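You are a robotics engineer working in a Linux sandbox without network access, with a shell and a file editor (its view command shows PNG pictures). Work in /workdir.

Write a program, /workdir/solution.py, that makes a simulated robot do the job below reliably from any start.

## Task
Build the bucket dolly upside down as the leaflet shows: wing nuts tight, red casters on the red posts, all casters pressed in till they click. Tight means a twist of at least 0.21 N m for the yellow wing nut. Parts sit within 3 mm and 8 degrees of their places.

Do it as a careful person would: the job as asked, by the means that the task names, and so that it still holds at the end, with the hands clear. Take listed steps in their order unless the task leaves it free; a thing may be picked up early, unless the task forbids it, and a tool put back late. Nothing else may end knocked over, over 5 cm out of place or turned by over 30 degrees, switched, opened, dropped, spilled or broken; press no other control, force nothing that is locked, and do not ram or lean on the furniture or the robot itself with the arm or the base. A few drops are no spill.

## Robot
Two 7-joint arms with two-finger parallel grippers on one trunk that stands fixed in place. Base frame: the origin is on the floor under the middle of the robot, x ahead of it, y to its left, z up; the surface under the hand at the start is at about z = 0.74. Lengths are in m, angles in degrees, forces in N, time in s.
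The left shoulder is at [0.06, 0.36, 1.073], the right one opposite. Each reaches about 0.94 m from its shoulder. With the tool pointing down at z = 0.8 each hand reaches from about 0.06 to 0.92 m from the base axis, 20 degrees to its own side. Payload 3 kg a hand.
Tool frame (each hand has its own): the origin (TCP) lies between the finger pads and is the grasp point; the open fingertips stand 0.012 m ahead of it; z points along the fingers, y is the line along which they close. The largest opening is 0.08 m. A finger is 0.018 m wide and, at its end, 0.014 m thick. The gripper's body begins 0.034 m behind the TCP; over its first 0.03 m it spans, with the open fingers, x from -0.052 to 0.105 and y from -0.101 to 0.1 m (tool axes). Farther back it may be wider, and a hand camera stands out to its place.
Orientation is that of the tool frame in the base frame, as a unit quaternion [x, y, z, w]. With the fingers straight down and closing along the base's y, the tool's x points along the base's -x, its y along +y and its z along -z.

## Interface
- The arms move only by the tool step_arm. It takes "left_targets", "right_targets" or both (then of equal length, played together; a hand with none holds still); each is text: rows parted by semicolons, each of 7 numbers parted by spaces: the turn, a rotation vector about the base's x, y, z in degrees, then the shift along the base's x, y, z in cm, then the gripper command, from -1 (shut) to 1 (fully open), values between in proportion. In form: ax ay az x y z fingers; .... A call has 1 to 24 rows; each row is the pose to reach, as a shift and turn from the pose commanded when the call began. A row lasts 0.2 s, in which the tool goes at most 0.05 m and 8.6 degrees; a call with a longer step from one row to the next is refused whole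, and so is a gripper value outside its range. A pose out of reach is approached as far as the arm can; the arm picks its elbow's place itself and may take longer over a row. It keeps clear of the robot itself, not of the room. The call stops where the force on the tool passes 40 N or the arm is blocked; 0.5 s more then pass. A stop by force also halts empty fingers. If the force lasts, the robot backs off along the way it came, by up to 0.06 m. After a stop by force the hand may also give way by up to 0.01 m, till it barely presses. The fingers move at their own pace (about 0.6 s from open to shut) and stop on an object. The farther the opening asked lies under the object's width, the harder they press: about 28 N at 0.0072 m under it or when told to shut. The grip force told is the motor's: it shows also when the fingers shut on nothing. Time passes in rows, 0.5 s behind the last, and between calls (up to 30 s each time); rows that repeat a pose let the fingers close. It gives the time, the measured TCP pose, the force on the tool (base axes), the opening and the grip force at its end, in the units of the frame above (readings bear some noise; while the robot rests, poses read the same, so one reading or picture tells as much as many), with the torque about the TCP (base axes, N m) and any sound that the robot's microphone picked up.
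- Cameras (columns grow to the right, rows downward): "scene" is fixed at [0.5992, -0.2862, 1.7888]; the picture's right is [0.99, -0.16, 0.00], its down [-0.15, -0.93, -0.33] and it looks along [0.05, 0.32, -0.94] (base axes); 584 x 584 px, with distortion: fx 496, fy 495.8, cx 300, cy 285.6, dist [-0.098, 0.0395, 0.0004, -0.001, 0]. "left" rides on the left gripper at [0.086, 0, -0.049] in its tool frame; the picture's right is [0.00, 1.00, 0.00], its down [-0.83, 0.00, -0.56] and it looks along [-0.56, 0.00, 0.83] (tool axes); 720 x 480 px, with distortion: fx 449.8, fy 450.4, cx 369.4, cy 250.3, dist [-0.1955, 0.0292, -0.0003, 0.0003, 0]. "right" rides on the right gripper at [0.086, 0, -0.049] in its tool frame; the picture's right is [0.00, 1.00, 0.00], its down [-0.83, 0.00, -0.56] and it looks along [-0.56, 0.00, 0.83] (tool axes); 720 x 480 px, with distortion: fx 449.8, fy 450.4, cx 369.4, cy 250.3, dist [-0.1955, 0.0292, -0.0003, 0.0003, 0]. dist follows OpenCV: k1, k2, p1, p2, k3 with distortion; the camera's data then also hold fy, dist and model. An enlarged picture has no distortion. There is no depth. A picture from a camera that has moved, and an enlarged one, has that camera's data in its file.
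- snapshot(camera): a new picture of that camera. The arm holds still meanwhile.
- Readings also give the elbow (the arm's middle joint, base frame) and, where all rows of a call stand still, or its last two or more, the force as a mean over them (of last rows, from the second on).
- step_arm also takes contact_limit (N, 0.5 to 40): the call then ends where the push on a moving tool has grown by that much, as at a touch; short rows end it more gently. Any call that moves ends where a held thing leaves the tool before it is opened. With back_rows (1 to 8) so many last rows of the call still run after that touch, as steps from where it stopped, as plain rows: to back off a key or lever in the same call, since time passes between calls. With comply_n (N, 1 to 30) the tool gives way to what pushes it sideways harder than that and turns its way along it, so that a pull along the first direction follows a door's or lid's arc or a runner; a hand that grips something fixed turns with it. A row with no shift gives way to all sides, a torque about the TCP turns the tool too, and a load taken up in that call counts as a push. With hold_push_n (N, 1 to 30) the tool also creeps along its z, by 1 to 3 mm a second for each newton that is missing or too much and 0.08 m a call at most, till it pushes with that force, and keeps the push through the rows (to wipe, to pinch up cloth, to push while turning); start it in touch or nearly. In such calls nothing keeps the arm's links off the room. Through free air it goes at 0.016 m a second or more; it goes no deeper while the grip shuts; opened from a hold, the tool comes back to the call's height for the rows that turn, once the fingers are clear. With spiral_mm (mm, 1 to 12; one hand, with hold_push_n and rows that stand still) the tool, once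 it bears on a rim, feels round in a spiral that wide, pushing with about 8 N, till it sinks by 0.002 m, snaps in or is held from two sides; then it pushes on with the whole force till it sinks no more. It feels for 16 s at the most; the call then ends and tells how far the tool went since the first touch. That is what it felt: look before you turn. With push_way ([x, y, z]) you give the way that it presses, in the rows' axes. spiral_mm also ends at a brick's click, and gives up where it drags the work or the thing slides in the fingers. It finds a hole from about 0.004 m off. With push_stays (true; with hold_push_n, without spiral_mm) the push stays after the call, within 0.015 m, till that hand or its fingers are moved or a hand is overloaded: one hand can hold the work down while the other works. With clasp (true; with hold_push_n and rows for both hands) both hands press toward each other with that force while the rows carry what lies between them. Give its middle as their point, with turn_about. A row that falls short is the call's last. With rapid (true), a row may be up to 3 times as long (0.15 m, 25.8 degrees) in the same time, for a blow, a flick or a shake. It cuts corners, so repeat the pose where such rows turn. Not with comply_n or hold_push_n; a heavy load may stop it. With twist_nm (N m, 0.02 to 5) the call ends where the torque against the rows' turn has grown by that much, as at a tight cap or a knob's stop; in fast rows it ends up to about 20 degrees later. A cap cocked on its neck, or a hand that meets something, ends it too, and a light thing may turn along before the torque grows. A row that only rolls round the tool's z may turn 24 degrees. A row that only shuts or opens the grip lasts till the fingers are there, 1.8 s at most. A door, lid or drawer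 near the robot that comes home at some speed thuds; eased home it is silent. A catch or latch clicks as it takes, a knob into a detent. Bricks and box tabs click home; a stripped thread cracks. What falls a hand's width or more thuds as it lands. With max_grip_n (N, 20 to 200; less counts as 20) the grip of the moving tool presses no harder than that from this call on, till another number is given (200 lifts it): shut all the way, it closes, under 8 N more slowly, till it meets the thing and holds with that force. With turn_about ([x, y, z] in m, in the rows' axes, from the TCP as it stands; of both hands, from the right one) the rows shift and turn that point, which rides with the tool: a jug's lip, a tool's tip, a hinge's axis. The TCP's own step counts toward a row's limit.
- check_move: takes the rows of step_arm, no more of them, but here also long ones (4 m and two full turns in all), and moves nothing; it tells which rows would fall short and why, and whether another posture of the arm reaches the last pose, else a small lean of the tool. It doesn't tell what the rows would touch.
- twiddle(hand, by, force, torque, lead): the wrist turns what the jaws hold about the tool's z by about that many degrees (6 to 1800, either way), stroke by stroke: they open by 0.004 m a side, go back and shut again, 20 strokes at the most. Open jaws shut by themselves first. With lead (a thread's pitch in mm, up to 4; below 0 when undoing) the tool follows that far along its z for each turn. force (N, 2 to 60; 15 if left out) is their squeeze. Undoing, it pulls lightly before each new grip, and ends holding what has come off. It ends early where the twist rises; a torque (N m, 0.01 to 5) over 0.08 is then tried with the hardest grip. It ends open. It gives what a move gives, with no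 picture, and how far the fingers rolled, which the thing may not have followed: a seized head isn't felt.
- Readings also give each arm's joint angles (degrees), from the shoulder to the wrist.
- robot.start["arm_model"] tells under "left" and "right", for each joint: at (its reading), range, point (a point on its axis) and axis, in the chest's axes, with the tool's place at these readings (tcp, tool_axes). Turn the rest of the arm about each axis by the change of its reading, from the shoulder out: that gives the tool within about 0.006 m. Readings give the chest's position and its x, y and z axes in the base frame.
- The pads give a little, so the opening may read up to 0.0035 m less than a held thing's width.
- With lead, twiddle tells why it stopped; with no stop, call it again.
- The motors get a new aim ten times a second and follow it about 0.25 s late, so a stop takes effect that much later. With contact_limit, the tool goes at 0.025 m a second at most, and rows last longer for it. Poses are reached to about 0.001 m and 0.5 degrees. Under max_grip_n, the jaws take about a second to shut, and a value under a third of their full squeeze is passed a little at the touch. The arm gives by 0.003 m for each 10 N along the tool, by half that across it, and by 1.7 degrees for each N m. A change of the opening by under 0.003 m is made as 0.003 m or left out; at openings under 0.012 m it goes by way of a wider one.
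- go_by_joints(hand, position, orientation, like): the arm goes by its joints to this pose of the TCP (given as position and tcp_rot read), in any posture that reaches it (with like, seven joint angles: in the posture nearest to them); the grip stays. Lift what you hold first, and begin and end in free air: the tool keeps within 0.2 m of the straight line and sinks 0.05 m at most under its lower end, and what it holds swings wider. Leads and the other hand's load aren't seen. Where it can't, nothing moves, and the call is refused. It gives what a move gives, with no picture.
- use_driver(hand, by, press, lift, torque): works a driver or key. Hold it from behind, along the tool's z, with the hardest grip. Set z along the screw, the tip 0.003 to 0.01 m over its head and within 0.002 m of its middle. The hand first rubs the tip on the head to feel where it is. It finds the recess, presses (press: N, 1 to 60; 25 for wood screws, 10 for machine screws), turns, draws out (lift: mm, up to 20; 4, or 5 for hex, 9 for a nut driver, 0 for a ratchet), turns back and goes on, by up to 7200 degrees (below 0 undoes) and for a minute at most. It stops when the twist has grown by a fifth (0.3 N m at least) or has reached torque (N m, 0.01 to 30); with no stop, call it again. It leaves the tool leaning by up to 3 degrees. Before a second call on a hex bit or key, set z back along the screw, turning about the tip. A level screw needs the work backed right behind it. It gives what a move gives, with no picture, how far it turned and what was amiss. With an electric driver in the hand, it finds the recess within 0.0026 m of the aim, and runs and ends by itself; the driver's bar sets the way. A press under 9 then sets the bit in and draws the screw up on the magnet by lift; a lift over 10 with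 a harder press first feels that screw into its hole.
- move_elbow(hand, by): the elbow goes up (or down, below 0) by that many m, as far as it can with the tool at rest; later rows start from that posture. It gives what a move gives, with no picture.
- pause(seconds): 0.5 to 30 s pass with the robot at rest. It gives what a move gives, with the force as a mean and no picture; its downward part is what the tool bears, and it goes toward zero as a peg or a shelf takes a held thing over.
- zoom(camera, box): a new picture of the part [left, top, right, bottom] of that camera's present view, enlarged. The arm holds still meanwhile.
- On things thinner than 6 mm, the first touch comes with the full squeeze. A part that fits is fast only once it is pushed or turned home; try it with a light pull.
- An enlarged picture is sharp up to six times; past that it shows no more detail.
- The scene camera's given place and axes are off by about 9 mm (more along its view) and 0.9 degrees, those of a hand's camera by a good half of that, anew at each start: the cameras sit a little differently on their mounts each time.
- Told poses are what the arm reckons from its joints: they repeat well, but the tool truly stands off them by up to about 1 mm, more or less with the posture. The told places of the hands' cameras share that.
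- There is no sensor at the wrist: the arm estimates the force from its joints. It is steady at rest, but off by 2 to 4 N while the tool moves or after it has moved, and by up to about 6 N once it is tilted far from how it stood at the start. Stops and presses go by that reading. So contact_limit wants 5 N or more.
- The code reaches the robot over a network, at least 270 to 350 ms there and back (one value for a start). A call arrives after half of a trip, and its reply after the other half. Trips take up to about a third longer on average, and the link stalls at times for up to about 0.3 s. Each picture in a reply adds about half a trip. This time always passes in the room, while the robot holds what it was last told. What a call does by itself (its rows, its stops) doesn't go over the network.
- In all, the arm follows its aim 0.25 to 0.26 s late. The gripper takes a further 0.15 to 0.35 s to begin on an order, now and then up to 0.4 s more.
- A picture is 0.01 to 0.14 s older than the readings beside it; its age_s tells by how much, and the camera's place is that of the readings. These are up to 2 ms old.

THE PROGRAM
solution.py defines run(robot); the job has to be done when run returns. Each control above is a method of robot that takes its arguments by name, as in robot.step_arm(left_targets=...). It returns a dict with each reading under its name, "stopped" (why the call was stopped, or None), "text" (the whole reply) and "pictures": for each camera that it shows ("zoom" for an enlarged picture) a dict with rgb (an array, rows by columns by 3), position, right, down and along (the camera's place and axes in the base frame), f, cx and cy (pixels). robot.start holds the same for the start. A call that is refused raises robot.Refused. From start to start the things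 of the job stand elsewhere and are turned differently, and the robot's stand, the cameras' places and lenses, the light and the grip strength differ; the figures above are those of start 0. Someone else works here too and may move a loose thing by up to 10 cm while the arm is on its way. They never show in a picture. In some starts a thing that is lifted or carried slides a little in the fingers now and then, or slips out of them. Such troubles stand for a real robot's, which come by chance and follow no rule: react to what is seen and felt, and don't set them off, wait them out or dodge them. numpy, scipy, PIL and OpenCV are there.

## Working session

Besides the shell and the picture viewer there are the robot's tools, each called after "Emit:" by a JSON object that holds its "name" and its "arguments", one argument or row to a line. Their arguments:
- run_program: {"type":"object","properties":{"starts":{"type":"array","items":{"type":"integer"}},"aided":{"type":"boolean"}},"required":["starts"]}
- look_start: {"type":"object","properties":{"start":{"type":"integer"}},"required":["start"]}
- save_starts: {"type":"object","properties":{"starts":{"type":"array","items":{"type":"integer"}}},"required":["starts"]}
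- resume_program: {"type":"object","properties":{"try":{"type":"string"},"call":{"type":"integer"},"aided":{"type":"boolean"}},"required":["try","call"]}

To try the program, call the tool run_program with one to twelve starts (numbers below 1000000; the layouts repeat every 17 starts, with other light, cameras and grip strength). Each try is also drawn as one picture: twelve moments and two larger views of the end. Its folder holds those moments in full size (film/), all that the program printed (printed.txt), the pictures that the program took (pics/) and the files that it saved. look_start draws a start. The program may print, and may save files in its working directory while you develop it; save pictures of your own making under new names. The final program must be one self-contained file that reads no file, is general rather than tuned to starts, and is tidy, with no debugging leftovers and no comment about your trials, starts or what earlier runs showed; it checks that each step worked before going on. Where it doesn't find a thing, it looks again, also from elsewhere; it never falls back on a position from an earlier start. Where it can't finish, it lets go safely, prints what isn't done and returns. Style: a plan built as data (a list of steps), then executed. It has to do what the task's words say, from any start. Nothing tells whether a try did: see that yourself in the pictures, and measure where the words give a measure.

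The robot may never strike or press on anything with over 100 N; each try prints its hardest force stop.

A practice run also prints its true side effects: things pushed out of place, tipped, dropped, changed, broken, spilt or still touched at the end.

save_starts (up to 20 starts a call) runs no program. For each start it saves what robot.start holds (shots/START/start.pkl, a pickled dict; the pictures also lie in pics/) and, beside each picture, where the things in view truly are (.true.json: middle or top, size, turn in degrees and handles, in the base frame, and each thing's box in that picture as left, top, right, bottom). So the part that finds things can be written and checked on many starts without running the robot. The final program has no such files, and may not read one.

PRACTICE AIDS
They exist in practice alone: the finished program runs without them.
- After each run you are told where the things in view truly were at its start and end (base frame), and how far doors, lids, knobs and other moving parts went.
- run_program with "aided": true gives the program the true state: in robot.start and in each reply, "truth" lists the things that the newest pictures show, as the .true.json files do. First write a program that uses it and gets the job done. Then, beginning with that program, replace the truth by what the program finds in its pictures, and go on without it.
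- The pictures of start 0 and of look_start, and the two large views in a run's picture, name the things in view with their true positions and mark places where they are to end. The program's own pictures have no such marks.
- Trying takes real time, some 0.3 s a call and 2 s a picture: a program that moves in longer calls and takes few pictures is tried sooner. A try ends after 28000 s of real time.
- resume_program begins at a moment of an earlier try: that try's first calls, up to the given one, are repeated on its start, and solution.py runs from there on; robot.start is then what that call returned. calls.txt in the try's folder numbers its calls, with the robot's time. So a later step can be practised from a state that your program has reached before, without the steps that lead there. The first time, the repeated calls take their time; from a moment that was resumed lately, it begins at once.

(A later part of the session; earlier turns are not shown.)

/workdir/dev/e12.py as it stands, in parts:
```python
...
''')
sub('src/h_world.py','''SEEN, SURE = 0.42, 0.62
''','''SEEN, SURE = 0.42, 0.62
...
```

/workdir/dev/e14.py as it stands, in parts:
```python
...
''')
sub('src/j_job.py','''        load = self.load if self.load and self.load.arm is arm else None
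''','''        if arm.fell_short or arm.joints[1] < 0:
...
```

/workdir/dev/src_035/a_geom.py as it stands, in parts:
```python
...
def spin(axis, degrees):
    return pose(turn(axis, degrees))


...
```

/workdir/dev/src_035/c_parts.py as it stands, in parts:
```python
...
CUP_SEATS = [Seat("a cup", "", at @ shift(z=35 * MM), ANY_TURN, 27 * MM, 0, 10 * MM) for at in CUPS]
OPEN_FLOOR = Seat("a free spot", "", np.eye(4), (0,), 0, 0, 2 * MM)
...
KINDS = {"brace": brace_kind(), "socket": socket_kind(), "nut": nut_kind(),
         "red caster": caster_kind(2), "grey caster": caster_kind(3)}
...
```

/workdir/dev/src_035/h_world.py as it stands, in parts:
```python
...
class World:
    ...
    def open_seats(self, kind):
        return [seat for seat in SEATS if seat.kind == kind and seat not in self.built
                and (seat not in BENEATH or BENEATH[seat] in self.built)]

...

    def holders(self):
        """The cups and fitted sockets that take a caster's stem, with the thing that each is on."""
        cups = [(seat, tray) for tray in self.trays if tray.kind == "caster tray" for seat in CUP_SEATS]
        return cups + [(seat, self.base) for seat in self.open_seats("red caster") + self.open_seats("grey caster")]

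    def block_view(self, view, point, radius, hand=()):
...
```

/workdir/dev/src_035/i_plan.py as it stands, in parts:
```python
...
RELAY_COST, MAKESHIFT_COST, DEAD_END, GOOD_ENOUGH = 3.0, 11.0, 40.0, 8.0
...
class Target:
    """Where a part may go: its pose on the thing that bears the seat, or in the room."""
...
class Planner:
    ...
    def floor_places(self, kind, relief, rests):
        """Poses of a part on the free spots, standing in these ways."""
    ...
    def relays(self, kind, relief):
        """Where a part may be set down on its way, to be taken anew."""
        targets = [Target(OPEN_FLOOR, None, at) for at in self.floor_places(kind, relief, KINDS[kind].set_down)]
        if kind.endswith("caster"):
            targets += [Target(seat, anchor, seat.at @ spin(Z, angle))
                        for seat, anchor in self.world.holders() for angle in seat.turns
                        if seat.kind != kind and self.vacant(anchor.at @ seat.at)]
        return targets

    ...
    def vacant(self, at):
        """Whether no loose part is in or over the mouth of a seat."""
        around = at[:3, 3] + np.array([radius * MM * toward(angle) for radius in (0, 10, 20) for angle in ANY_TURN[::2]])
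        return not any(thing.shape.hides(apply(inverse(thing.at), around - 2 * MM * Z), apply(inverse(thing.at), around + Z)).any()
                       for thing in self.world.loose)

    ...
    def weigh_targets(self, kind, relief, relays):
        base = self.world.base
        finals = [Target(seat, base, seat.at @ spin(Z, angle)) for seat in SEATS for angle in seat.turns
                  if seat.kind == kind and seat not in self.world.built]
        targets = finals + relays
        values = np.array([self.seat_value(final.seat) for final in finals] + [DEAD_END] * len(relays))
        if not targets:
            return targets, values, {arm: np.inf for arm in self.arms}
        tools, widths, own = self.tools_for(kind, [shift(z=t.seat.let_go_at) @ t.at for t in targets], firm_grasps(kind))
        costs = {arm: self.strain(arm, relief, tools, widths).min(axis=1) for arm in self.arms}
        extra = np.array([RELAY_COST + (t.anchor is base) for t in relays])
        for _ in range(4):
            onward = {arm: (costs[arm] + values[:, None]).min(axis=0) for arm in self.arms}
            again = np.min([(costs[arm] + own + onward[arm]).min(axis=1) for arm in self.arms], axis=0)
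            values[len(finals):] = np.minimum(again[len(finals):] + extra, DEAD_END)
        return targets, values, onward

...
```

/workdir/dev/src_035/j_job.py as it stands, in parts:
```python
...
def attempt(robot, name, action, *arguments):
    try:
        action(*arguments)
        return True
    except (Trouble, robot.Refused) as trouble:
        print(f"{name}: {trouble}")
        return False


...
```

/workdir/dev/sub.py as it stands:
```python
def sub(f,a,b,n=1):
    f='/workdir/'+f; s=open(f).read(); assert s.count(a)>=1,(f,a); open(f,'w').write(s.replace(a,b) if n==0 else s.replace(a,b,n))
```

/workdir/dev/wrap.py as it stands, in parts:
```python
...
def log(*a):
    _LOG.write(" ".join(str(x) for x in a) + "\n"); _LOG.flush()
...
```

View /workdir/dev/v.png

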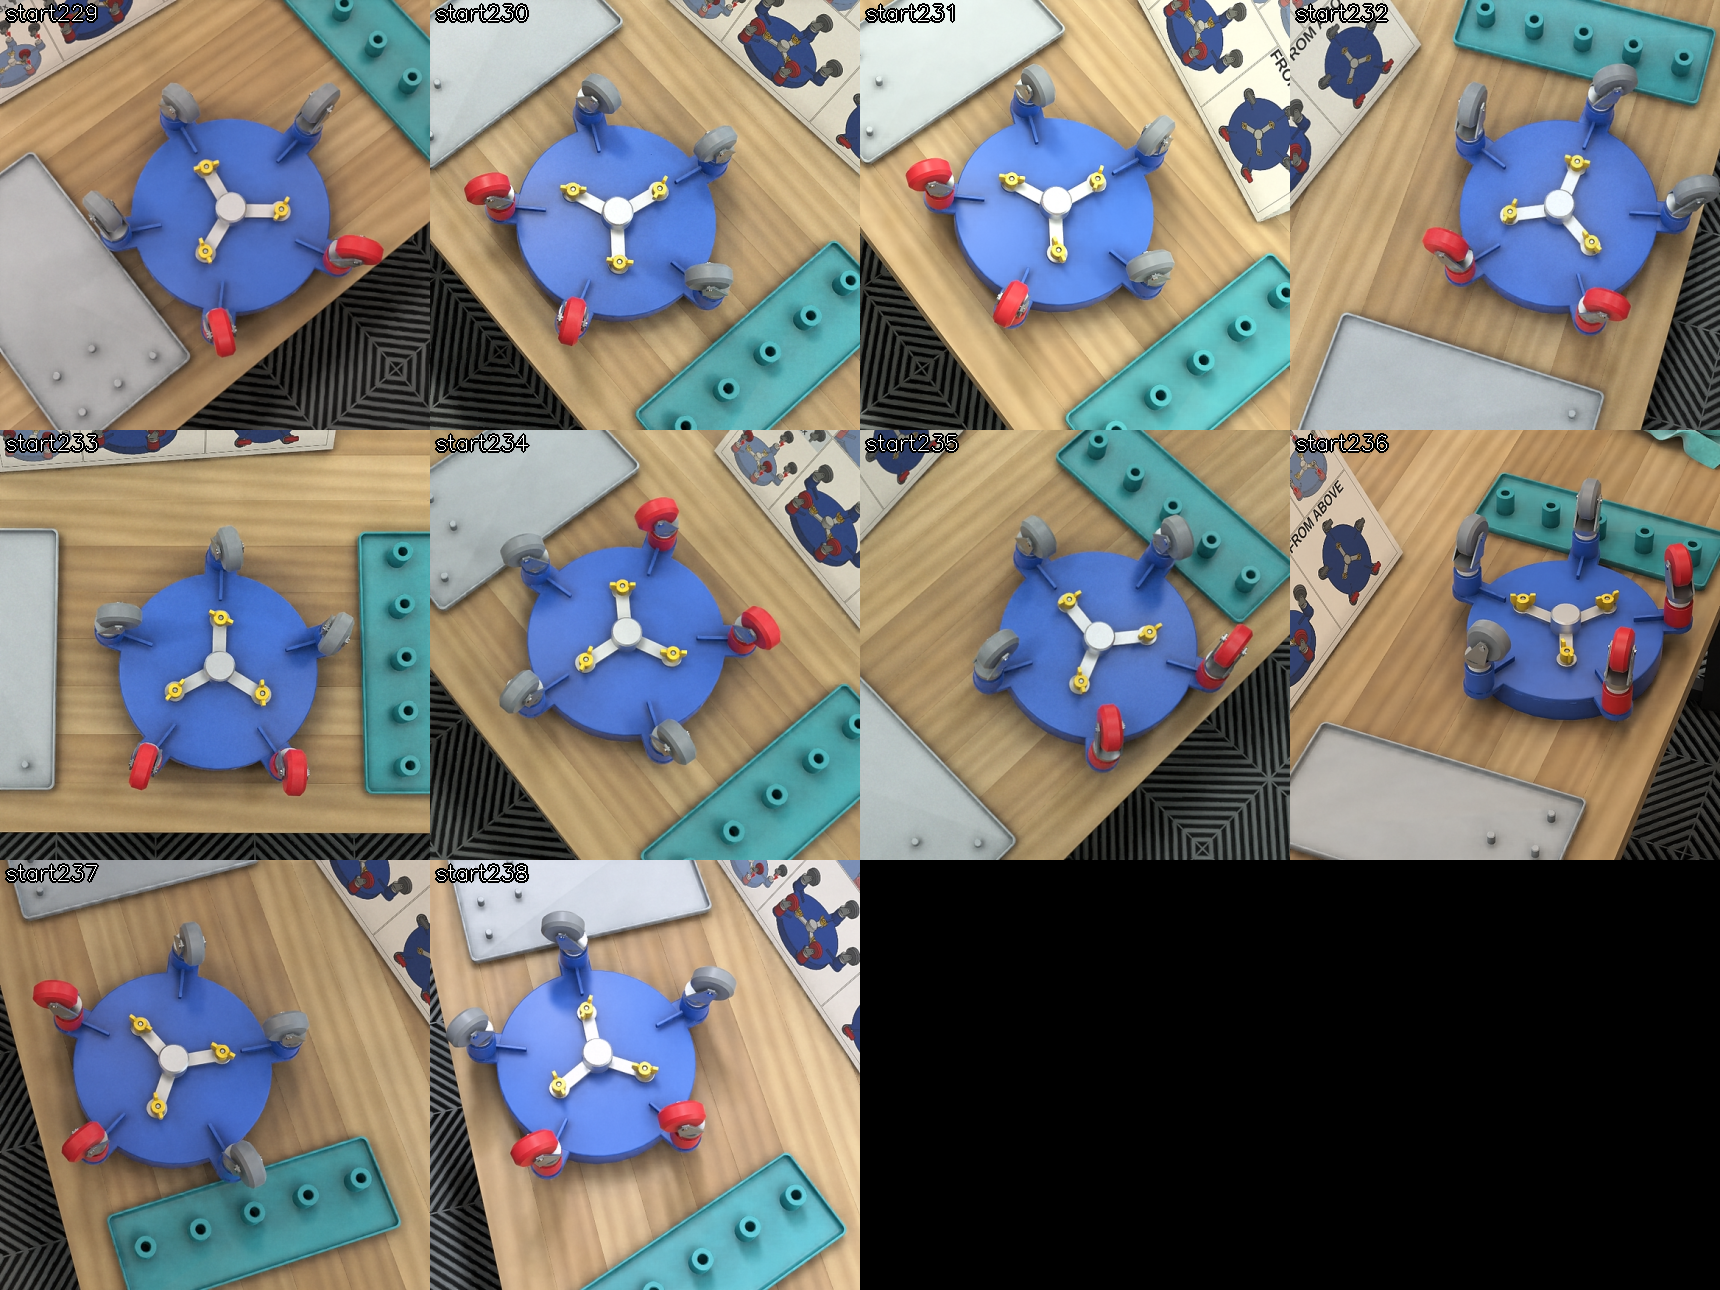

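```bash
cd /workdir; for r in 229 235; do grep -v "  sits" runs/035_start$r/log.txt | grep -B9 "TROUBLE stopped in row 4" | cut -c1-260; echo; done; grep -v "  sits" runs/035_start238/log.txt | grep -B14 -A3 "TROUBLE stopped in row 3" | cut -c1-260; echo; grep -v "  sits" runs/035_start232/log.txt | grep -B8 -A16 "TROUBLE the right arm fell" | cut -c1-260
```

```text
  seen nut q 0.88 [677.0, 58.8, 786.1] yaw 152.7 tilt 0.1  hand yaw 143.1
    #218 step l 4 {'contact_limit': 8.0}   p [0.6769, 0.0593, 0.806] yaw -27.5 F [-0.2, -3.0, 0.8] Tz 0.23 w 0.0378
    shut w 0.0147 F [-1.0, -3.7, -0.2]
    #224 snapshot {'camera': 'left'}
  review base:0.69 socket:0.76 socket:0.78 | base [712.0, 104.9, 740.5] yaw -98.6 tilt 0.0 [1s]
  seen nut q 0.89 [675.7, 59.9, 784.2] yaw 153.7 tilt 0.4  hand yaw 153.0
    #227 step l 4 {'contact_limit': 8.0}   p [0.6751, 0.0601, 0.8035] yaw -26.5 F [-1.0, -3.4, 1.2] Tz 0.1 w 0.0378
    shut w 0.0147 F [-1.2, -2.4, 1.9]
    #229 step l 4 {'hold_push_n': 19.679999999999996} stopped in row 4 (left hand): the force on the tool passed its limit at 40 N (the readings are from after the   p [0.6763, 0.0588, 0.8042] yaw -26.6 F [-1.1, -2.7, 0.3] Tz -0.02 w 0.0147
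  TROUBLE stopped in row 4 (left hand): the force on the tool passed its limit at 40 N (the readings are from after the stop); the commanded pose is now the measured one

    shut w 0.0149 F [-0.3, -0.6, 0.7]
    #248 step r 4 {'hold_push_n': 20.099999999999998}   p [0.6791, -0.1913, 0.8022] yaw 101.4 F [-5.7, -2.5, 19.9] Tz -0.14 w 0.0149
    #249 step r 16 {'twist_nm': 0.3, 'hold_push_n': 20.099999999999998}   p [0.6797, -0.1898, 0.8015] yaw -79.7 F [-4.0, -0.9, 16.2] Tz 0.09 w 0.0149
    #252 snapshot {'camera': 'right'}
  review base:0.85 | base [714.7, -144.4, 740.1] yaw -97.3 tilt 0.0 [0s]
  seen nut q 0.89 [679.7, -191.2, 782.2] yaw -79.2 tilt 0.2  hand yaw -79.8
    #255 step r 4 {'contact_limit': 8.0}   p [0.6793, -0.1906, 0.8023] yaw 100.9 F [-0.6, -0.5, 0.2] Tz -0.08 w 0.0378
    shut w 0.0149 F [0.3, -0.5, 0.9]
    #257 step r 4 {'hold_push_n': 19.679999999999996} stopped in row 4 (right hand): the force on the tool passed its limit at 40 N (the readings are from after the  p [0.68, -0.1903, 0.8013] yaw 100.9 F [-1.3, -0.6, 1.2] Tz -0.11 w 0.0149
  TROUBLE stopped in row 4 (right hand): the force on the tool passed its limit at 40 N (the readings are from after the stop); the commanded pose is now the measured one

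  review socket t:0.85 socket:0.95 socket:0.97 | base [684.8, 11.6, 739.2] yaw -3.5 tilt 0.0 [1s]
  seen socket q 0.95 [617.5, 269.0, 743.1] yaw -0.7 tilt 0.4  hand yaw -60.4
  pick socket c0.0 w26/35 l (0.618,0.269,0.778) lean 0@96 tw -6 bend 26 sl 234 part [617.5, 269.0, 743.1] yaw -0.7 tilt 0.4 [0s]
    #332 step l 7 {'contact_limit': 8.0}   p [0.6174, 0.2683, 0.7783] yaw -60.4 F [1.6, -0.2, 0.8] Tz 0.08 w 0.0352
    shut w 0.0246 F [1.0, -0.1, 0.9]
  grasped w 0.0246 f 27.7 joints [-2.0, 33.0, 10.0, 122.0, -13.0, 27.0, -42.0]
  place socket 2 c0.8 l (0.559,0.061,0.816) lean 0@-50 tw 12 bend 31 sl 223 t0 [0s]
    #336 snapshot {'camera': 'left'}
  held q 0.98 turn [-0.3, -0.8, -0.0] shift [-0.2, 0.0, -0.6]  joints [13.0, 25.0, 18.0, 120.0, -12.0, 36.0, -24.0]
  review base:0.77 | base [684.3, 11.5, 739.5] yaw -3.5 tilt 0.0 [0s]
    #339 step l 5 {'contact_limit': 8.0} stopped in row 3 (left hand): the force on the tool changed by as much as was asked; the commanded pose now li  p [0.5592, 0.0602, 0.8385] yaw -63.5 F [0.3, -0.1, 1.8] Tz 0.28 w 0.0246
    #340 step l 4 {'contact_limit': 8.0} stopped in row 2 (left hand): the force on the tool changed by as much as was asked; the commanded pose now li  p [0.5594, 0.0603, 0.8381] yaw -63.3 F [-0.1, -0.2, 0.3] Tz 0.2 w 0.0246
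    #341 step l 3 {'hold_push_n': 8, 'spiral_mm': 4, 'push_way': [0, 0, -1]} stopped in row 3 (left hand): the force on the tool passed its limit at 40 N (the readings are from after the   p [0.5593, 0.0605, 0.8185] yaw -63.5 F [0.8, -0.7, 2.3] Tz 0.13 w 0.024
      TEXT time_s: 821.7 | left_position: [0.5593, 0.0605, 0.8185] | left_tcp_rot: [0.526, 0.85, 0.002, -0.006] | left_ft_force: [0.8, -0.7, 2.3] | left_mean force: [0.27, -0.23, 1.49] | left_ft_torque: [-0.19, 0.0, 0.13] | left_width: 0.0246 | left_gripper_fo
  TROUBLE stopped in row 3 (left hand): the force on the tool passed its limit at 40 N (the readings are from after the stop); the commanded pose is now the measured one
== get clear [call 341, t 822, real 1683, cpu 146, mb 364]
    shut w 0.0246 F [0.8, -0.7, 1.9]
== drop the sockets into the posts [call 343, t 824, real 1690, cpu 146, mb 364]

  grasped w 0.0492 f 40.4 joints [2.0, 61.0, -5.0, 68.0, -18.0, 73.0, -39.0]
  place caster 4 c7.4 r (0.598,0.019,0.853) lean 60@56 tw -110 bend -31 sl 202 t0 [0s]
    #440 snapshot {'camera': 'right'}
  held q 0.87 turn [0.4, 0.4, 0.6] shift [0.2, 0.2, -0.3]  joints [-26.0, 65.0, 68.0, 128.0, 15.0, -33.0, -76.0]
  review socket t:0.75 | base [682.1, -100.3, 740.0] yaw 175.7 tilt 0.0 [0s]
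  pin True [683.0, -101.4, 739.2] yaw 175.7 tilt 0.0
    #442 step r 6 {'contact_limit': 8.0}   p [0.599, 0.0175, 0.8657] yaw 56.9 F [1.0, 1.8, -0.2] Tz 0.4 w 0.0492
      TEXT time_s: 1084.1 | left_position: [0.2997, 0.6497, 1.0795] | left_tcp_rot: [-0.421, 0.907, -0.001, 0.0] | left_ft_force: [-0.1, -0.6, -0.7] | left_ft_torque: [0.01, 0.14, -0.06] | left_width: 0.0592 | left_gripper_force: 0.2 | left_joint angles: [-25.
  TROUBLE the right arm fell short
== get clear [call 442, t 1084, real 2087, cpu 212, mb 352]
    shut w 0.0492 F [1.2, 1.6, -0.2]
== stand the casters in the sockets, red on red [call 444, t 1087, real 2091, cpu 212, mb 352]
  place caster 4 c6.8 r (0.608,0.001,0.852) lean 60@146 tw -93 bend 82 sl 39 t0 [0s]
    #446 go_by_joints REFUSED it found no way there; nothing moved
  TROUBLE it found no way there; nothing moved
== get clear [call 446, t 1089, real 2095, cpu 212, mb 352]
    shut w 0.0492 F [2.0, 0.9, -1.4]
== stand the casters in the sockets, red on red [call 448, t 1092, real 2100, cpu 212, mb 352]
  place caster 4 c7.5 r (0.599,0.011,0.852) lean 60@86 tw -96 bend 50 sl 191 t0 [0s]
    #450 snapshot {'camera': 'right'}
  held q 0.91 turn [-0.1, 0.0, -0.0] shift [0.0, 0.1, -0.1]  joints [-38.0, 68.0, 69.0, 122.0, -1.0, 8.0, -84.0]
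  review socket t:0.76 | base [683.0, -101.4, 739.2] yaw 175.7 tilt 0.0 [0s]
  pin True [682.1, -102.2, 739.1] yaw 175.7 tilt 0.0
    #453 step r 6 {'contact_limit': 8.0}   p [0.5988, 0.01, 0.855] yaw 86.6 F [0.9, 2.5, 3.5] Tz 0.5 w 0.0492
    #456 snapshot {'camera': 'right'}
```

```bash
cd /workdir; grep -v "  sits\|TEXT\|snapshot\|review" runs/035_start235/log.txt | grep -B12 -A14 "TROUBLE the .* caster doesn't" | sed 's/the force on the tool changed by as much as was asked; the commanded pose now l//' | cut -c1-200
```

```text
    #433 go_b l 1 {'hand': 'left', 'like': [0.0, 14.0, 0.0, 108.0, 0.0, 58.0, -45.0]}   p [0.6802, 0.359, 1.0294] yaw -45.1 F [-0.3, 3.3, -0.2] Tz -0.23 w 0.0347 J [-1.5, 14.6, 1.8, 105.5, -0.8, 60.2,
  seen red caster q 0.93 [666.8, 11.7, 755.0] yaw 164.9 tilt 89.8  hand yaw 74.7
  pick red caster c7.0 w50/59 l (0.664,0.053,0.758) lean 40@-106 tw 98 bend 50 sl 110 part [666.8, 11.7, 755.0] yaw 164.9 tilt 89.8 [0s]
    #437 step l 7 {'contact_limit': 8.0}   p [0.6636, 0.0526, 0.759] yaw 75.2 F [1.8, 1.8, -1.1] Tz -0.13 w 0.0586
    shut w 0.0493 F [1.6, 1.9, -0.9]
  grasped w 0.0493 f 32.3 joints [14.0, 51.0, 8.0, 92.0, 50.0, 47.0, 55.0]
  place caster 3 c5.7 l (0.634,-0.042,0.853) lean 50@-67 tw -80 bend 26 sl 162 t0 [0s]
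  held q 0.88 turn [0.5, -4.4, -0.1] shift [-1.2, -0.2, 0.4]  joints [-12.0, 47.0, 56.0, 111.0, 60.0, -3.0, -109.0]
  pin True [719.5, -141.5, 740.0] yaw -97.6 tilt 0.0
  place caster 3 c4.0 l (0.633,-0.042,0.853) lean 46@-67 tw -70 bend 22 sl 164 t0 [0s]
    #444 step l 6 {'contact_limit': 8.0} stopped in row 3 (left hand): i  p [0.633, -0.0427, 0.8813] yaw -67.8 F [2.2, -0.9, -0.8] Tz -0.21 w 0.0493
    #445 step l 6 {'contact_limit': 8.0} stopped in row 3 (left hand): i  p [0.633, -0.0427, 0.8814] yaw -67.9 F [1.5, 0.3, -0.2] Tz -0.23 w 0.0493
  TROUBLE the red caster doesn't go into its place
== get clear [call 445, t 1110, real 2099, cpu 229, mb 439]
    shut w 0.0493 F [1.4, 0.3, -0.6]
== stand the casters in the sockets, red on red [call 447, t 1112, real 2107, cpu 229, mb 439]
  place caster 3 c4.6 l (0.635,-0.049,0.853) lean 46@-97 tw -75 bend 46 sl 132 t0 [0s]
  held q 0.82 turn [0.4, -0.0, -0.0] shift [-0.0, -0.1, -0.4]  joints [-2.0, 42.0, 37.0, 102.0, 37.0, 33.0, -104.0]
  pin True [719.4, -141.2, 740.0] yaw -97.7 tilt 0.0
    #452 step l 6 {'contact_limit': 8.0} stopped in row 3 (left hand): i  p [0.6351, -0.0488, 0.8813] yaw -97.8 F [1.9, 0.7, -3.3] Tz -0.36 w 0.0493
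    #453 step l 6 {'contact_limit': 8.0} stopped in row 3 (left hand): i  p [0.6352, -0.0487, 0.8813] yaw -97.8 F [1.7, 0.8, -3.0] Tz -0.22 w 0.0493
    #454 step l 3 {'hold_push_n': 8, 'spiral_mm': 4, 'push_way': [0, 0, -1]} stopped in row 3 (left hand): it sank and bears again, or is held from two sides; the commanded pose is now th  p [0.6354, 
  held q 0.68 turn [0.4, 0.0, -0.6] shift [-0.3, -0.4, -0.1]  joints [-3.0, 48.0, 38.0, 100.0, 37.0, 30.0, -108.0]
  TROUBLE the red caster doesn't go into its place
== get clear [call 455, t 1134, real 2187, cpu 239, mb 439]
    shut w 0.0493 F [-0.3, 2.0, 1.9]
== stand the casters in the sockets, red on red [call 457, t 1143, real 2215, cpu 239, mb 439]
  place caster 3 c4.7 l (0.633,-0.055,0.853) lean 46@-126 tw -83 bend 70 sl 73 t0 [0s]
  held q 0.86 turn [0.2, -0.1, -0.4] shift [-0.3, -0.2, 0.1]  joints [0.0, 52.0, 36.0, 82.0, 20.0, 62.0, -112.0]
  pin True [720.1, -143.4, 740.3] yaw -97.8 tilt 0.0
    #462 step l 6 {'contact_limit': 8.0} stopped in row 3 (left hand): i  p [0.6334, -0.0566, 0.8811] yaw -128.7 F [1.1, 1.2, -1.6] Tz -0.13 w 0.0493
    #463 step l 6 {'contact_limit': 8.0} stopped in row 2 (left hand): i  p [0.6337, -0.0567, 0.8811] yaw -128.8 F [2.3, 1.2, -1.9] Tz -0.2 w 0.0493
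    #464 step l 3 {'hold_push_n': 8, 'spiral_mm': 4, 'push_way': [0, 0, -1]} stopped in row 3 (left hand): it sank and bears again, or is held from two sides; the commanded pose is now th  p [0.6327, 
  held q 0.75 turn [0.4, -0.2, -0.6] shift [-0.2, -0.3, -0.3]  joints [0.0, 58.0, 36.0, 79.0, 19.0, 62.0, -114.0]
  seen red caster q 0.84 [621.0, -49.3, 816.7] yaw -38.2 tilt 1.9  hand yaw -128.1
== stand the casters in the sockets, red on red [call 468, t 1167, real 2289, cpu 245, mb 439]
  pick grey caster c15.1 w10/16 r (0.776,-0.418,0.766) lean 18@67 tw 38 bend 40 sl 92 part [796.3, -421.7, 755.6] yaw 69.7 tilt 98.9 [8s]
  pick grey caster c15.1 w10/16 r (0.776,-0.418,0.766) lean 18@67 tw 38 bend 40 sl 92 part [796.3, -421.7, 755.6] yaw 69.7 tilt 98.9 [2s]
--
  pick grey caster c6.3 w50/59 r (0.649,-0.430,0.758) lean 40@-120 tw 11 bend 66 sl 123 part [641.3, -469.9, 755.2] yaw 150.3 tilt 90.0 [0s]
  seen grey caster q 0.89 [641.5, -470.4, 755.2] yaw 150.3 tilt 89.7  hand yaw 60.5
  pick grey caster c5.5 w50/59 r (0.649,-0.430,0.758) lean 40@-120 tw 11 bend 65 sl 125 part [641.5, -470.4, 755.2] yaw 150.3 tilt 89.7 [0s]
    #502 step r 7 {'contact_limit': 8.0}   p [0.6488, -0.4304, 0.7582] yaw 60.0 F [1.4, -1.0, -0.2] Tz -0.13 w 0.0592
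    shut w 0.0493 F [1.5, -0.9, 0.2]
  grasped w 0.0493 f 33.6 joints [13.0, 49.0, -13.0, 97.0, -26.0, 61.0, -39.0]
  place caster 1 c4.9 r (0.841,-0.153,0.854) lean 50@53 tw -59 bend 30 sl 74 t0 [0s]
  held q 0.87 turn [0.2, -2.4, -0.7] shift [-0.9, -0.3, 0.0]  joints [-16.0, 55.0, 39.0, 86.0, 30.0, 14.0, -81.0]
  pin True [718.6, -143.1, 739.7] yaw -97.6 tilt 0.0
  place caster 1 c3.1 r (0.841,-0.155,0.853) lean 48@53 tw -54 bend 29 sl 74 t0 [0s]
    #508 step r 6 {'contact_limit': 8.0} stopped in row 3 (right hand):   p [0.8413, -0.1547, 0.8805] yaw 51.7 F [-0.2, 0.4, 0.0] Tz -0.27 w 0.0493
    #509 step r 6 {'contact_limit': 8.0} stopped in row 3 (right hand):   p [0.8414, -0.1548, 0.8805] yaw 51.7 F [-0.1, 0.3, 0.4] Tz -0.27 w 0.0493
  TROUBLE the grey caster doesn't go into its place
== get clear [call 509, t 1277, real 2487, cpu 280, mb 439]
    shut w 0.0493 F [-0.1, 0.4, 0.3]
== stand the casters in the sockets, red on red [call 511, t 1280, real 2494, cpu 280, mb 439]
  place caster 1 c3.8 r (0.839,-0.161,0.853) lean 48@83 tw -62 bend 59 sl 33 t0 [0s]
  held q 0.84 turn [0.0, -0.3, -0.0] shift [-0.2, -0.0, -0.5]  joints [-16.0, 63.0, 38.0, 67.0, 18.0, 50.0, -92.0]
  pin True [718.6, -144.2, 739.6] yaw -97.1 tilt 0.0
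    #515 step r 6 {'contact_limit': 8.0} stopped in row 3 (right hand):   p [0.8396, -0.1602, 0.8804] yaw 82.1 F [-1.9, -0.9, -0.5] Tz -0.32 w 0.0493
    #516 step r 6 {'contact_limit': 8.0} stopped in row 3 (right hand):   p [0.8395, -0.1602, 0.8804] yaw 82.1 F [-2.2, -0.8, -0.2] Tz -0.45 w 0.0493
    #517 step r 3 {'hold_push_n': 8, 'spiral_mm': 4, 'push_way': [0, 0, -1]} stopped in row 3 (right hand): it sank and bears again, or is held from two sides; the commanded pose is now t  p [0.8376, 
  held q 0.78 turn [0.2, 0.1, -0.2] shift [0.1, -0.2, 0.3]  joints [-16.0, 67.0, 38.0, 66.0, 18.0, 47.0, -96.0]
  seen grey caster q 0.88 [851.4, -159.0, 816.0] yaw 172.7 tilt 0.5  hand yaw 82.9
== stand the casters in the sockets, red on red [call 521, t 1303, real 2573, cpu 287, mb 439]
  pick red caster c14.8 w20/26 r (0.835,-0.376,0.790) lean 2@3 tw 38 bend 53 sl 35 part [795.6, -379.6, 760.9] yaw 5.9 tilt 97.9 [10s]
  pick red caster c14.8 w20/26 r (0.835,-0.376,0.790) lean 2@3 tw 38 bend 53 sl 35 part [795.6, -379.6, 760.9] yaw 5.9 tilt 97.9 [2s]
```

```bash
cd /workdir; grep -n "POST_COLOURS =" src/*.py; python - <<'EOF'
import re,glob
from collections import Counter
c=Counter()
for f in sorted(glob.glob('runs/03[1235]*/log.txt')):
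    T=open(f).read()
    for blk in T.split('\n== ')[1:]:
        p=re.findall(r'pick (red|grey) caster',blk); q=re.findall(r'  place (caster \d|a cup|a free spot)',blk)
        if p and q: c[p[-1],q[-1]]+=1
print(sorted(c.items()))
EOF
grep -h "TROUBLE" runs/03[1235]*/log.txt | cut -c1-90 | sed 's/row [0-9]*/row/; s/left\|right/H/' | sort | uniq -c | sort -rn
```

```text
src/c_parts.py:9:POST_COLOURS = ("blue", "blue", "red", "red", "blue")
[(('grey', 'a free spot'), 46), (('grey', 'caster 1'), 40), (('grey', 'caster 2'), 39), (('grey', 'caster 5'), 39), (('red', 'a cup'), 3), (('red', 'a free spot'), 72), (('red', 'caster 3'), 39), (('red', 'caster 4'), 38)]
     13   TROUBLE no nut is in sight
      8   TROUBLE the socket isn't where it was
      7   TROUBLE stopped in row (H hand): the held thing left the tool; the commanded pose 
      7   TROUBLE no grasp brings the socket to its seat
      5   TROUBLE the socket isn't in the fingers as meant
      5   TROUBLE the red caster isn't where it was
      5   TROUBLE the nut isn't in the fingers as meant
      5   TROUBLE stopped in row (H hand): the force on the tool passed its limit at 40 N (th
      3   TROUBLE the red caster doesn't go into its place
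      2   TROUBLE the part is no longer there
      2   TROUBLE the grey caster doesn't go into its place
      1   TROUBLE the nut isn't where it was
      1   TROUBLE the looks don't settle on a place for the grey caster
      1   TROUBLE the fingers met something on their way to the red caster
      1   TROUBLE the fingers met something on their way to the nut
      1   TROUBLE the fingers met something on their way to the brace
      1   TROUBLE the H arm fell short
      1   TROUBLE stopped in row (H hand): the held thing left the tool; the commanded pose
      1   TROUBLE stopped in row (H hand): the force on the tool passed its limit at 40 N (t
      1   TROUBLE it found no way there; nothing moved
```

```bash
cd /workdir; for r in 234 238; do grep -v "  sits\|TEXT\|snapshot\|zoom" runs/035_start$r/log.txt | grep -B5 -A9 "TROUBLE the fingers met" | sed 's/the force on the tool changed by as much as was asked; the commanded pose now l//' | cut -c1-200; echo =====; done; grep -l "no longer there" runs/03[1235]*/log.txt
```

```text
  review socket t:0.87 brace:0.93 socket:0.97 nut:0.91 | base [676.2, -14.2, 739.7] yaw 89.2 tilt 0.0 [1s]
  seen brace q 0.93 [795.6, 220.5, 743.7] yaw 30.0 tilt 0.2  hand yaw 45.0
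  pick brace c0.4 w36/45 l (0.796,0.220,0.766) lean 0@50 tw 101 bend 49 sl 51 part [795.6, 220.5, 743.7] yaw 30.0 tilt 0.2 [0s]
    #46 step l 7 {'contact_limit': 8.0} stopped in row 7 (left hand): i  p [0.7955, 0.2195, 0.7794] yaw 45.0 F [-0.8, -0.2, -0.1] Tz -0.07 w 0.0449
    #47 step l 3 {'contact_limit': 8.0} stopped in row 3 (left hand): i  p [0.7951, 0.2197, 0.7794] yaw 45.0 F [-0.3, 0.9, -0.7] Tz -0.07 w 0.0449
  TROUBLE the fingers met something on their way to the brace
== get clear [call 47, t 129, real 214, cpu 28, mb 351]
== find the parts [call 49, t 132, real 221, cpu 28, mb 351]
  seek brace 1 [[768.0, 231.0, 759.0, 0]] [1s]
== lay the brace over the studs [call 54, t 136, real 241, cpu 34, mb 351]
  pick brace c1.6 w36/45 l (0.768,0.231,0.766) lean 0@-178 tw 103 bend 45 sl 79 part [768.3, 231.1, 744.0] yaw 32.7 tilt 0.1 [0s]
  pick brace c1.6 w36/45 l (0.768,0.231,0.766) lean 0@-178 tw 103 bend 45 sl 79 part [768.3, 231.1, 744.0] yaw 32.7 tilt 0.1 [0s]
    #55 go_b l 1 {'hand': 'left', 'like': [0.0, 14.0, 0.0, 108.0, 0.0, 58.0, -45.0]}   p [0.6802, 0.3592, 1.0294] yaw -45.2 F [1.4, 0.1, -1.0] Tz -0.07 w 0.0449 J [-0.1, 14.4, 0.2, 105.8, 0.0, 59.8, -
  review socket t:0.82 socket:0.94 socket:0.98 nut:0.92 brace:0.92 | base [676.3, -14.6, 739.6] yaw 89.2 tilt 0.0 [1s]
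  seen brace q 0.92 [768.9, 231.8, 743.8] yaw 32.8 tilt 0.2  hand yaw 47.7
--
  review socket t:0.60 socket:0.95 socket:0.91 nut:0.94 | base [677.1, -13.5, 739.1] yaw 89.2 tilt 0.0 [0s]
  seen nut q 0.94 [604.4, 323.7, 739.7] yaw 64.9 tilt 0.2  hand yaw -113.8
  pick nut c2.5 w16/25 l (0.604,0.322,0.757) lean 10@66 tw -40 bend 19 sl 252 part [604.4, 323.7, 739.7] yaw 64.9 tilt 0.2 [0s]
    #87 step l 7 {'contact_limit': 8.0} stopped in row 7 (left hand): i  p [0.6039, 0.3206, 0.7657] yaw -115.2 F [1.2, -0.3, 0.9] Tz -0.04 w 0.0252
    #88 step l 2 {'contact_limit': 8.0} stopped in row 2 (left hand): i  p [0.6035, 0.3209, 0.7658] yaw -115.4 F [1.6, 0.8, 1.9] Tz -0.05 w 0.0252
  TROUBLE the fingers met something on their way to the nut
== get clear [call 88, t 221, real 383, cpu 52, mb 351]
== find the parts [call 90, t 223, real 387, cpu 52, mb 351]
== set the wing nuts on the studs [call 95, t 228, real 413, cpu 60, mb 351]
  pick nut c15.0 w4/13 l (0.612,0.341,0.752) lean 0@166 tw 113 bend 22 sl 240 part [604.2, 324.2, 739.7] yaw 66.1 tilt 0.4 [9s]
  pick nut c15.0 w4/13 l (0.612,0.341,0.752) lean 0@166 tw 113 bend 22 sl 240 part [604.2, 324.2, 739.7] yaw 66.1 tilt 0.4 [1s]
    #96 go_b l 1 {'hand': 'left', 'like': [0.0, 14.0, 0.0, 108.0, 0.0, 58.0, -45.0]}   p [0.6802, 0.3595, 1.0295] yaw -45.0 F [-0.6, 0.4, -0.5] Tz -0.07 w 0.0252 J [-0.9, 14.4, 1.1, 105.8, -0.5, 59.7,
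  review socket:0.92 socket:0.88 nut:0.96 | base [676.8, -14.1, 739.4] yaw 89.2 tilt 0.0 [0s]
  seen nut q 0.96 [604.4, 324.1, 739.6] yaw 65.0 tilt 0.2  hand yaw 66.0
  pick nut c13.3 w4/13 l (0.612,0.340,0.752) lean 0@180 tw 112 bend 22 sl 241 part [604.4, 324.1, 739.6] yaw 65.0 tilt 0.2 [1s]
=====
  review red cast:0.89 | base [684.7, 11.7, 739.5] yaw -3.5 tilt 0.0 [0s]
  seen red caster q 0.89 [730.4, -370.8, 754.4] yaw -167.3 tilt 89.5  hand yaw 102.4
  pick red caster c7.1 w50/59 r (0.709,-0.336,0.758) lean 40@-78 tw -4 bend 49 sl 133 part [730.4, -370.8, 754.4] yaw -167.3 tilt 89.5 [0s]
    #514 step r 7 {'contact_limit': 8.0} stopped in row 6 (right hand):   p [0.7086, -0.3256, 0.7716] yaw 103.4 F [-4.3, 0.3, 4.2] Tz 0.11 w 0.0592
    #515 step r 4 {'contact_limit': 8.0} stopped in row 3 (right hand):   p [0.7075, -0.3259, 0.7716] yaw 103.1 F [-4.0, 0.3, 5.5] Tz -0.03 w 0.0592
  TROUBLE the fingers met something on their way to the red caster
== get clear [call 515, t 1277, real 2572, cpu 292, mb 376]
== find the parts [call 517, t 1280, real 2576, cpu 292, mb 376]
== stand the casters in the sockets, red on red [call 522, t 1285, real 2604, cpu 305, mb 392]
  pick red caster c11.5 w50/59 r (0.709,-0.338,0.758) lean 28@-60 tw -26 bend 30 sl 160 part [731.1, -372.3, 752.8] yaw -166.9 tilt 88.3 [5s]
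  pick red caster c11.5 w50/59 r (0.709,-0.338,0.758) lean 28@-60 tw -26 bend 30 sl 160 part [731.1, -372.3, 752.8] yaw -166.9 tilt 88.3 [0s]
    #523 go_b r 1 {'hand': 'right', 'like': [0.0, 14.0, 0.0, 108.0, 0.0, 58.0, -45.0]}   p [0.6802, -0.3588, 1.0296] yaw 44.9 F [-2.7, -0.2, -1.5] Tz -0.19 w 0.0592 J [2.2, 14.5, -2.3, 105.7, 0.6, 59.
  review caster t:0.76 red cast:0.85 | base [684.7, 11.7, 739.6] yaw -3.5 tilt 0.0 [1s]
  seen red caster q 0.85 [731.4, -372.4, 754.6] yaw -167.2 tilt 89.8  hand yaw 123.5
  pick red caster c12.0 w50/59 r (0.711,-0.340,0.759) lean 0@145 tw -56 bend 34 sl 146 part [731.4, -372.4, 754.6] yaw -167.2 tilt 89.8 [0s]
=====
runs/032_start213/log.txt
```

```bash
cd /workdir; ls runs/035_start234/ov | tr '\n' ' ' | cut -c1-120; ls runs/035_start238/ov | tr '\n' ' ' | tail -c 200; grep -n "#51[0-6]\|#50[0-9]" runs/035_start238/log.txt | cut -c1-150; python - <<'EOF'
import cv2,numpy as np,glob
def last(run,n): return sorted(f for f in glob.glob(f'runs/{run}/ov/*.jpg') if int(f[-8:-4])<=n)[-1]
ims=[cv2.imread(last('035_start234',87)),cv2.imread(last('035_start234',100)),cv2.imread(last('035_start238',514)),cv2.imread(last('035_start238',527))]
cv2.imwrite('dev/v.png',np.vstack([np.hstack(ims[:2]),np.hstack(ims[2:])]))
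EOF
```

```text
0032.jpg 0044.jpg 0057.jpg 0064.jpg 0069.jpg 0071.jpg 0077.jpg 0083.jpg 0085.jpg 0098.jpg 0104.jpg 0110.jpg 0112.jpg 011
g 0458.jpg 0464.jpg 0466.jpg 0471.jpg 0474.jpg 0480.jpg 0486.jpg 0499.jpg 0505.jpg 0510.jpg 0512.jpg 0525.jpg 0531.jpg 0536.jpg 0538.jpg 0544.jpg 0550.jpg 0555.jpg 0565.jpg 0574.jpg 0584.jpg 0594.jpg 786:    #501 step r 7 {'contact_limit': 8.0}   p [0.7804, -0.2624, 0.7873] yaw 101.3 F [-3.2, -1.9, 1.9] Tz -0.03 w 0.0192
790:    #505 snapshot {'camera': 'right'}
793:    #507 step r 1 {'contact_limit': 6}   p [0.7316, -0.3932, 0.7575] yaw 104.7 F [-1.6, 0.7, 0.6] Tz -0.21 w 0.0093
794:    #510 snapshot {'camera': 'right'}
803:    #512 snapshot {'camera': 'right'}
808:    #514 step r 7 {'contact_limit': 8.0} stopped in row 6 (right hand): the force on the tool changed by as much as was asked; the commanded pose 
809:    #515 step r 4 {'contact_limit': 8.0} stopped in row 3 (right hand): the force on the tool changed by as much as was asked; the commanded pose 
```

View /workdir/dev/v.png

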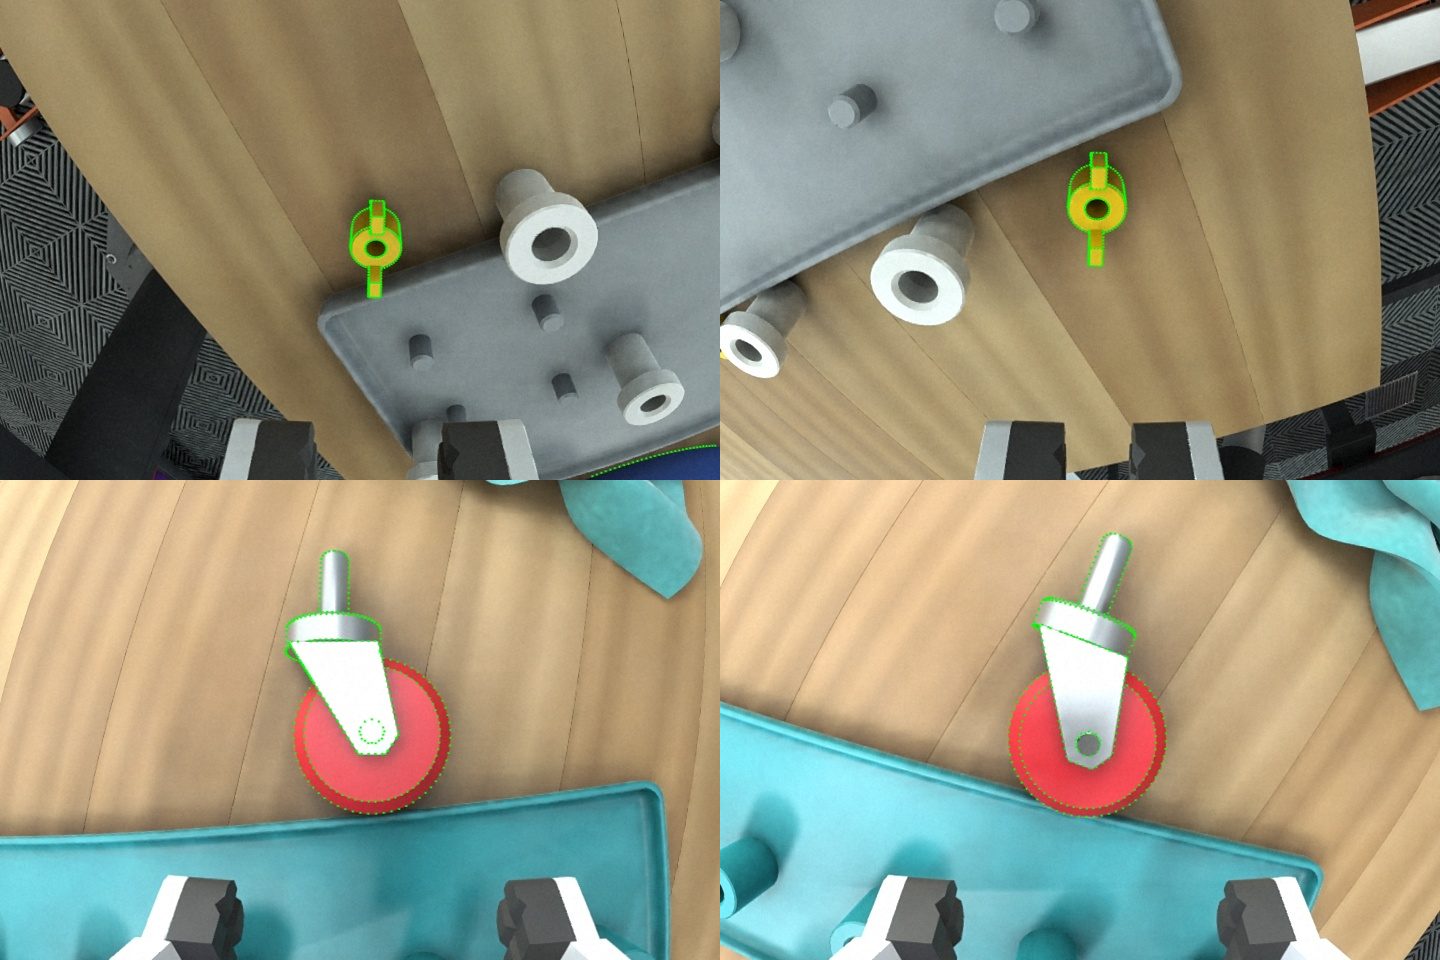

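```bash
cd /workdir/dev; python - <<'EOF'
from sub import sub
sub('src/i_plan.py','''        """Where a part may be set down on its way, to be taken anew."""
        targets = [Target(OPEN_FLOOR, None, at) for at in self.floor_places(kind, relief, KINDS[kind].set_down)]
        if kind.endswith("caster"):
            targets += [Target(seat, anchor, seat.at @ spin(Z, angle))
                        for seat, anchor in self.world.holders() for angle in seat.turns
                        if seat.kind != kind and self.vacant(anchor.at @ seat.at)]
''','''        """Where a part may be set down on its way, to be taken anew: on a free spot, or a caster in an empty cup."""
        targets = [Target(OPEN_FLOOR, None, at) for at in self.floor_places(kind, relief, KINDS[kind].set_down)]
        if kind.endswith("caster"):
            targets += [Target(seat, tray, seat.at @ spin(Z, angle))
                        for seat, tray in self.world.cups() if self.vacant(tray.at @ seat.at) for angle in seat.turns]
''')
sub('src/i_plan.py','''        extra = np.array([RELAY_COST + (t.anchor is base) for t in relays])
''','')
sub('src/i_plan.py','again[len(finals):] + extra, DEAD_END','again[len(finals):] + RELAY_COST, DEAD_END')
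sub('src/h_world.py','''    def holders(self):
        """The cups and fitted sockets that take a caster's stem, with the thing that each is on."""
        cups = [(seat, tray) for tray in self.trays if tray.kind == "caster tray" for seat in CUP_SEATS]
        return cups + [(seat, self.base) for seat in self.open_seats("red caster") + self.open_seats("grey caster")]
''','''    def cups(self):
        return [(seat, tray) for tray in self.trays if tray.kind == "caster tray" for seat in CUP_SEATS]

    def holders(self):
        """The cups and fitted sockets that take a caster's stem, with the thing that each is on."""
        return self.cups() + [(seat, self.base) for seat in self.open_seats("red caster") + self.open_seats("grey caster")]
''')
sub('src/j_job.py','''    try:
        action(*arguments)
        return True
    except (Trouble, robot.Refused) as trouble:
''','''    """Tells whether the action went through; a picture that can't be measured counts as trouble too."""
    try:
        action(*arguments)
        return True
    except (Trouble, robot.Refused, ValueError, cv2.error) as trouble:
''')
EOF
cd ..; cat runs/03[1235]*/log.txt | grep -o "\['[a-z][^]]*\]\| a [a-z ]*\(snap\|click\|thud\|crack\)[a-z ]*\|thud[a-z ]*\|crack[a-z ]*" | sort | uniq -c | sort -rn | head; grep -m3 -h "snap\|click" runs/035_start230/log.txt | grep -v snapshot | cut -c1-200; grep -h "snap[^s]" runs/035_start230/log.txt | cut -c1-200
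```

```text
    #487 step r 1 {}  snap p [0.8255, -0.1223, 0.8893] yaw 59.9 F [-7.4, -1.7, 23.7] Tz 0.1 w 0.0
    #498 step r 1 {}  snap p [0.7673, 0.0039, 0.8892] yaw 60.0 F [-5.1, -3.5, 21.2] Tz 0.09 w 0.0
    #507 step r 1 {}  snap p [0.5962, -0.0027, 0.8891] yaw 59.5 F [-3.8, -3.0, 18.8] Tz 0.24 w 0.0
    #516 step r 1 {}  snap p [0.5728, -0.1734, 0.8893] yaw 59.9 F [-4.5, -1.8, 21.3] Tz 0.21 w 0.0
    #526 step r 1 {}  snap p [0.7149, -0.228, 0.8892] yaw 59.9 F [-5.7, 1.0, 18.6] Tz 0.08 w 0.0
```

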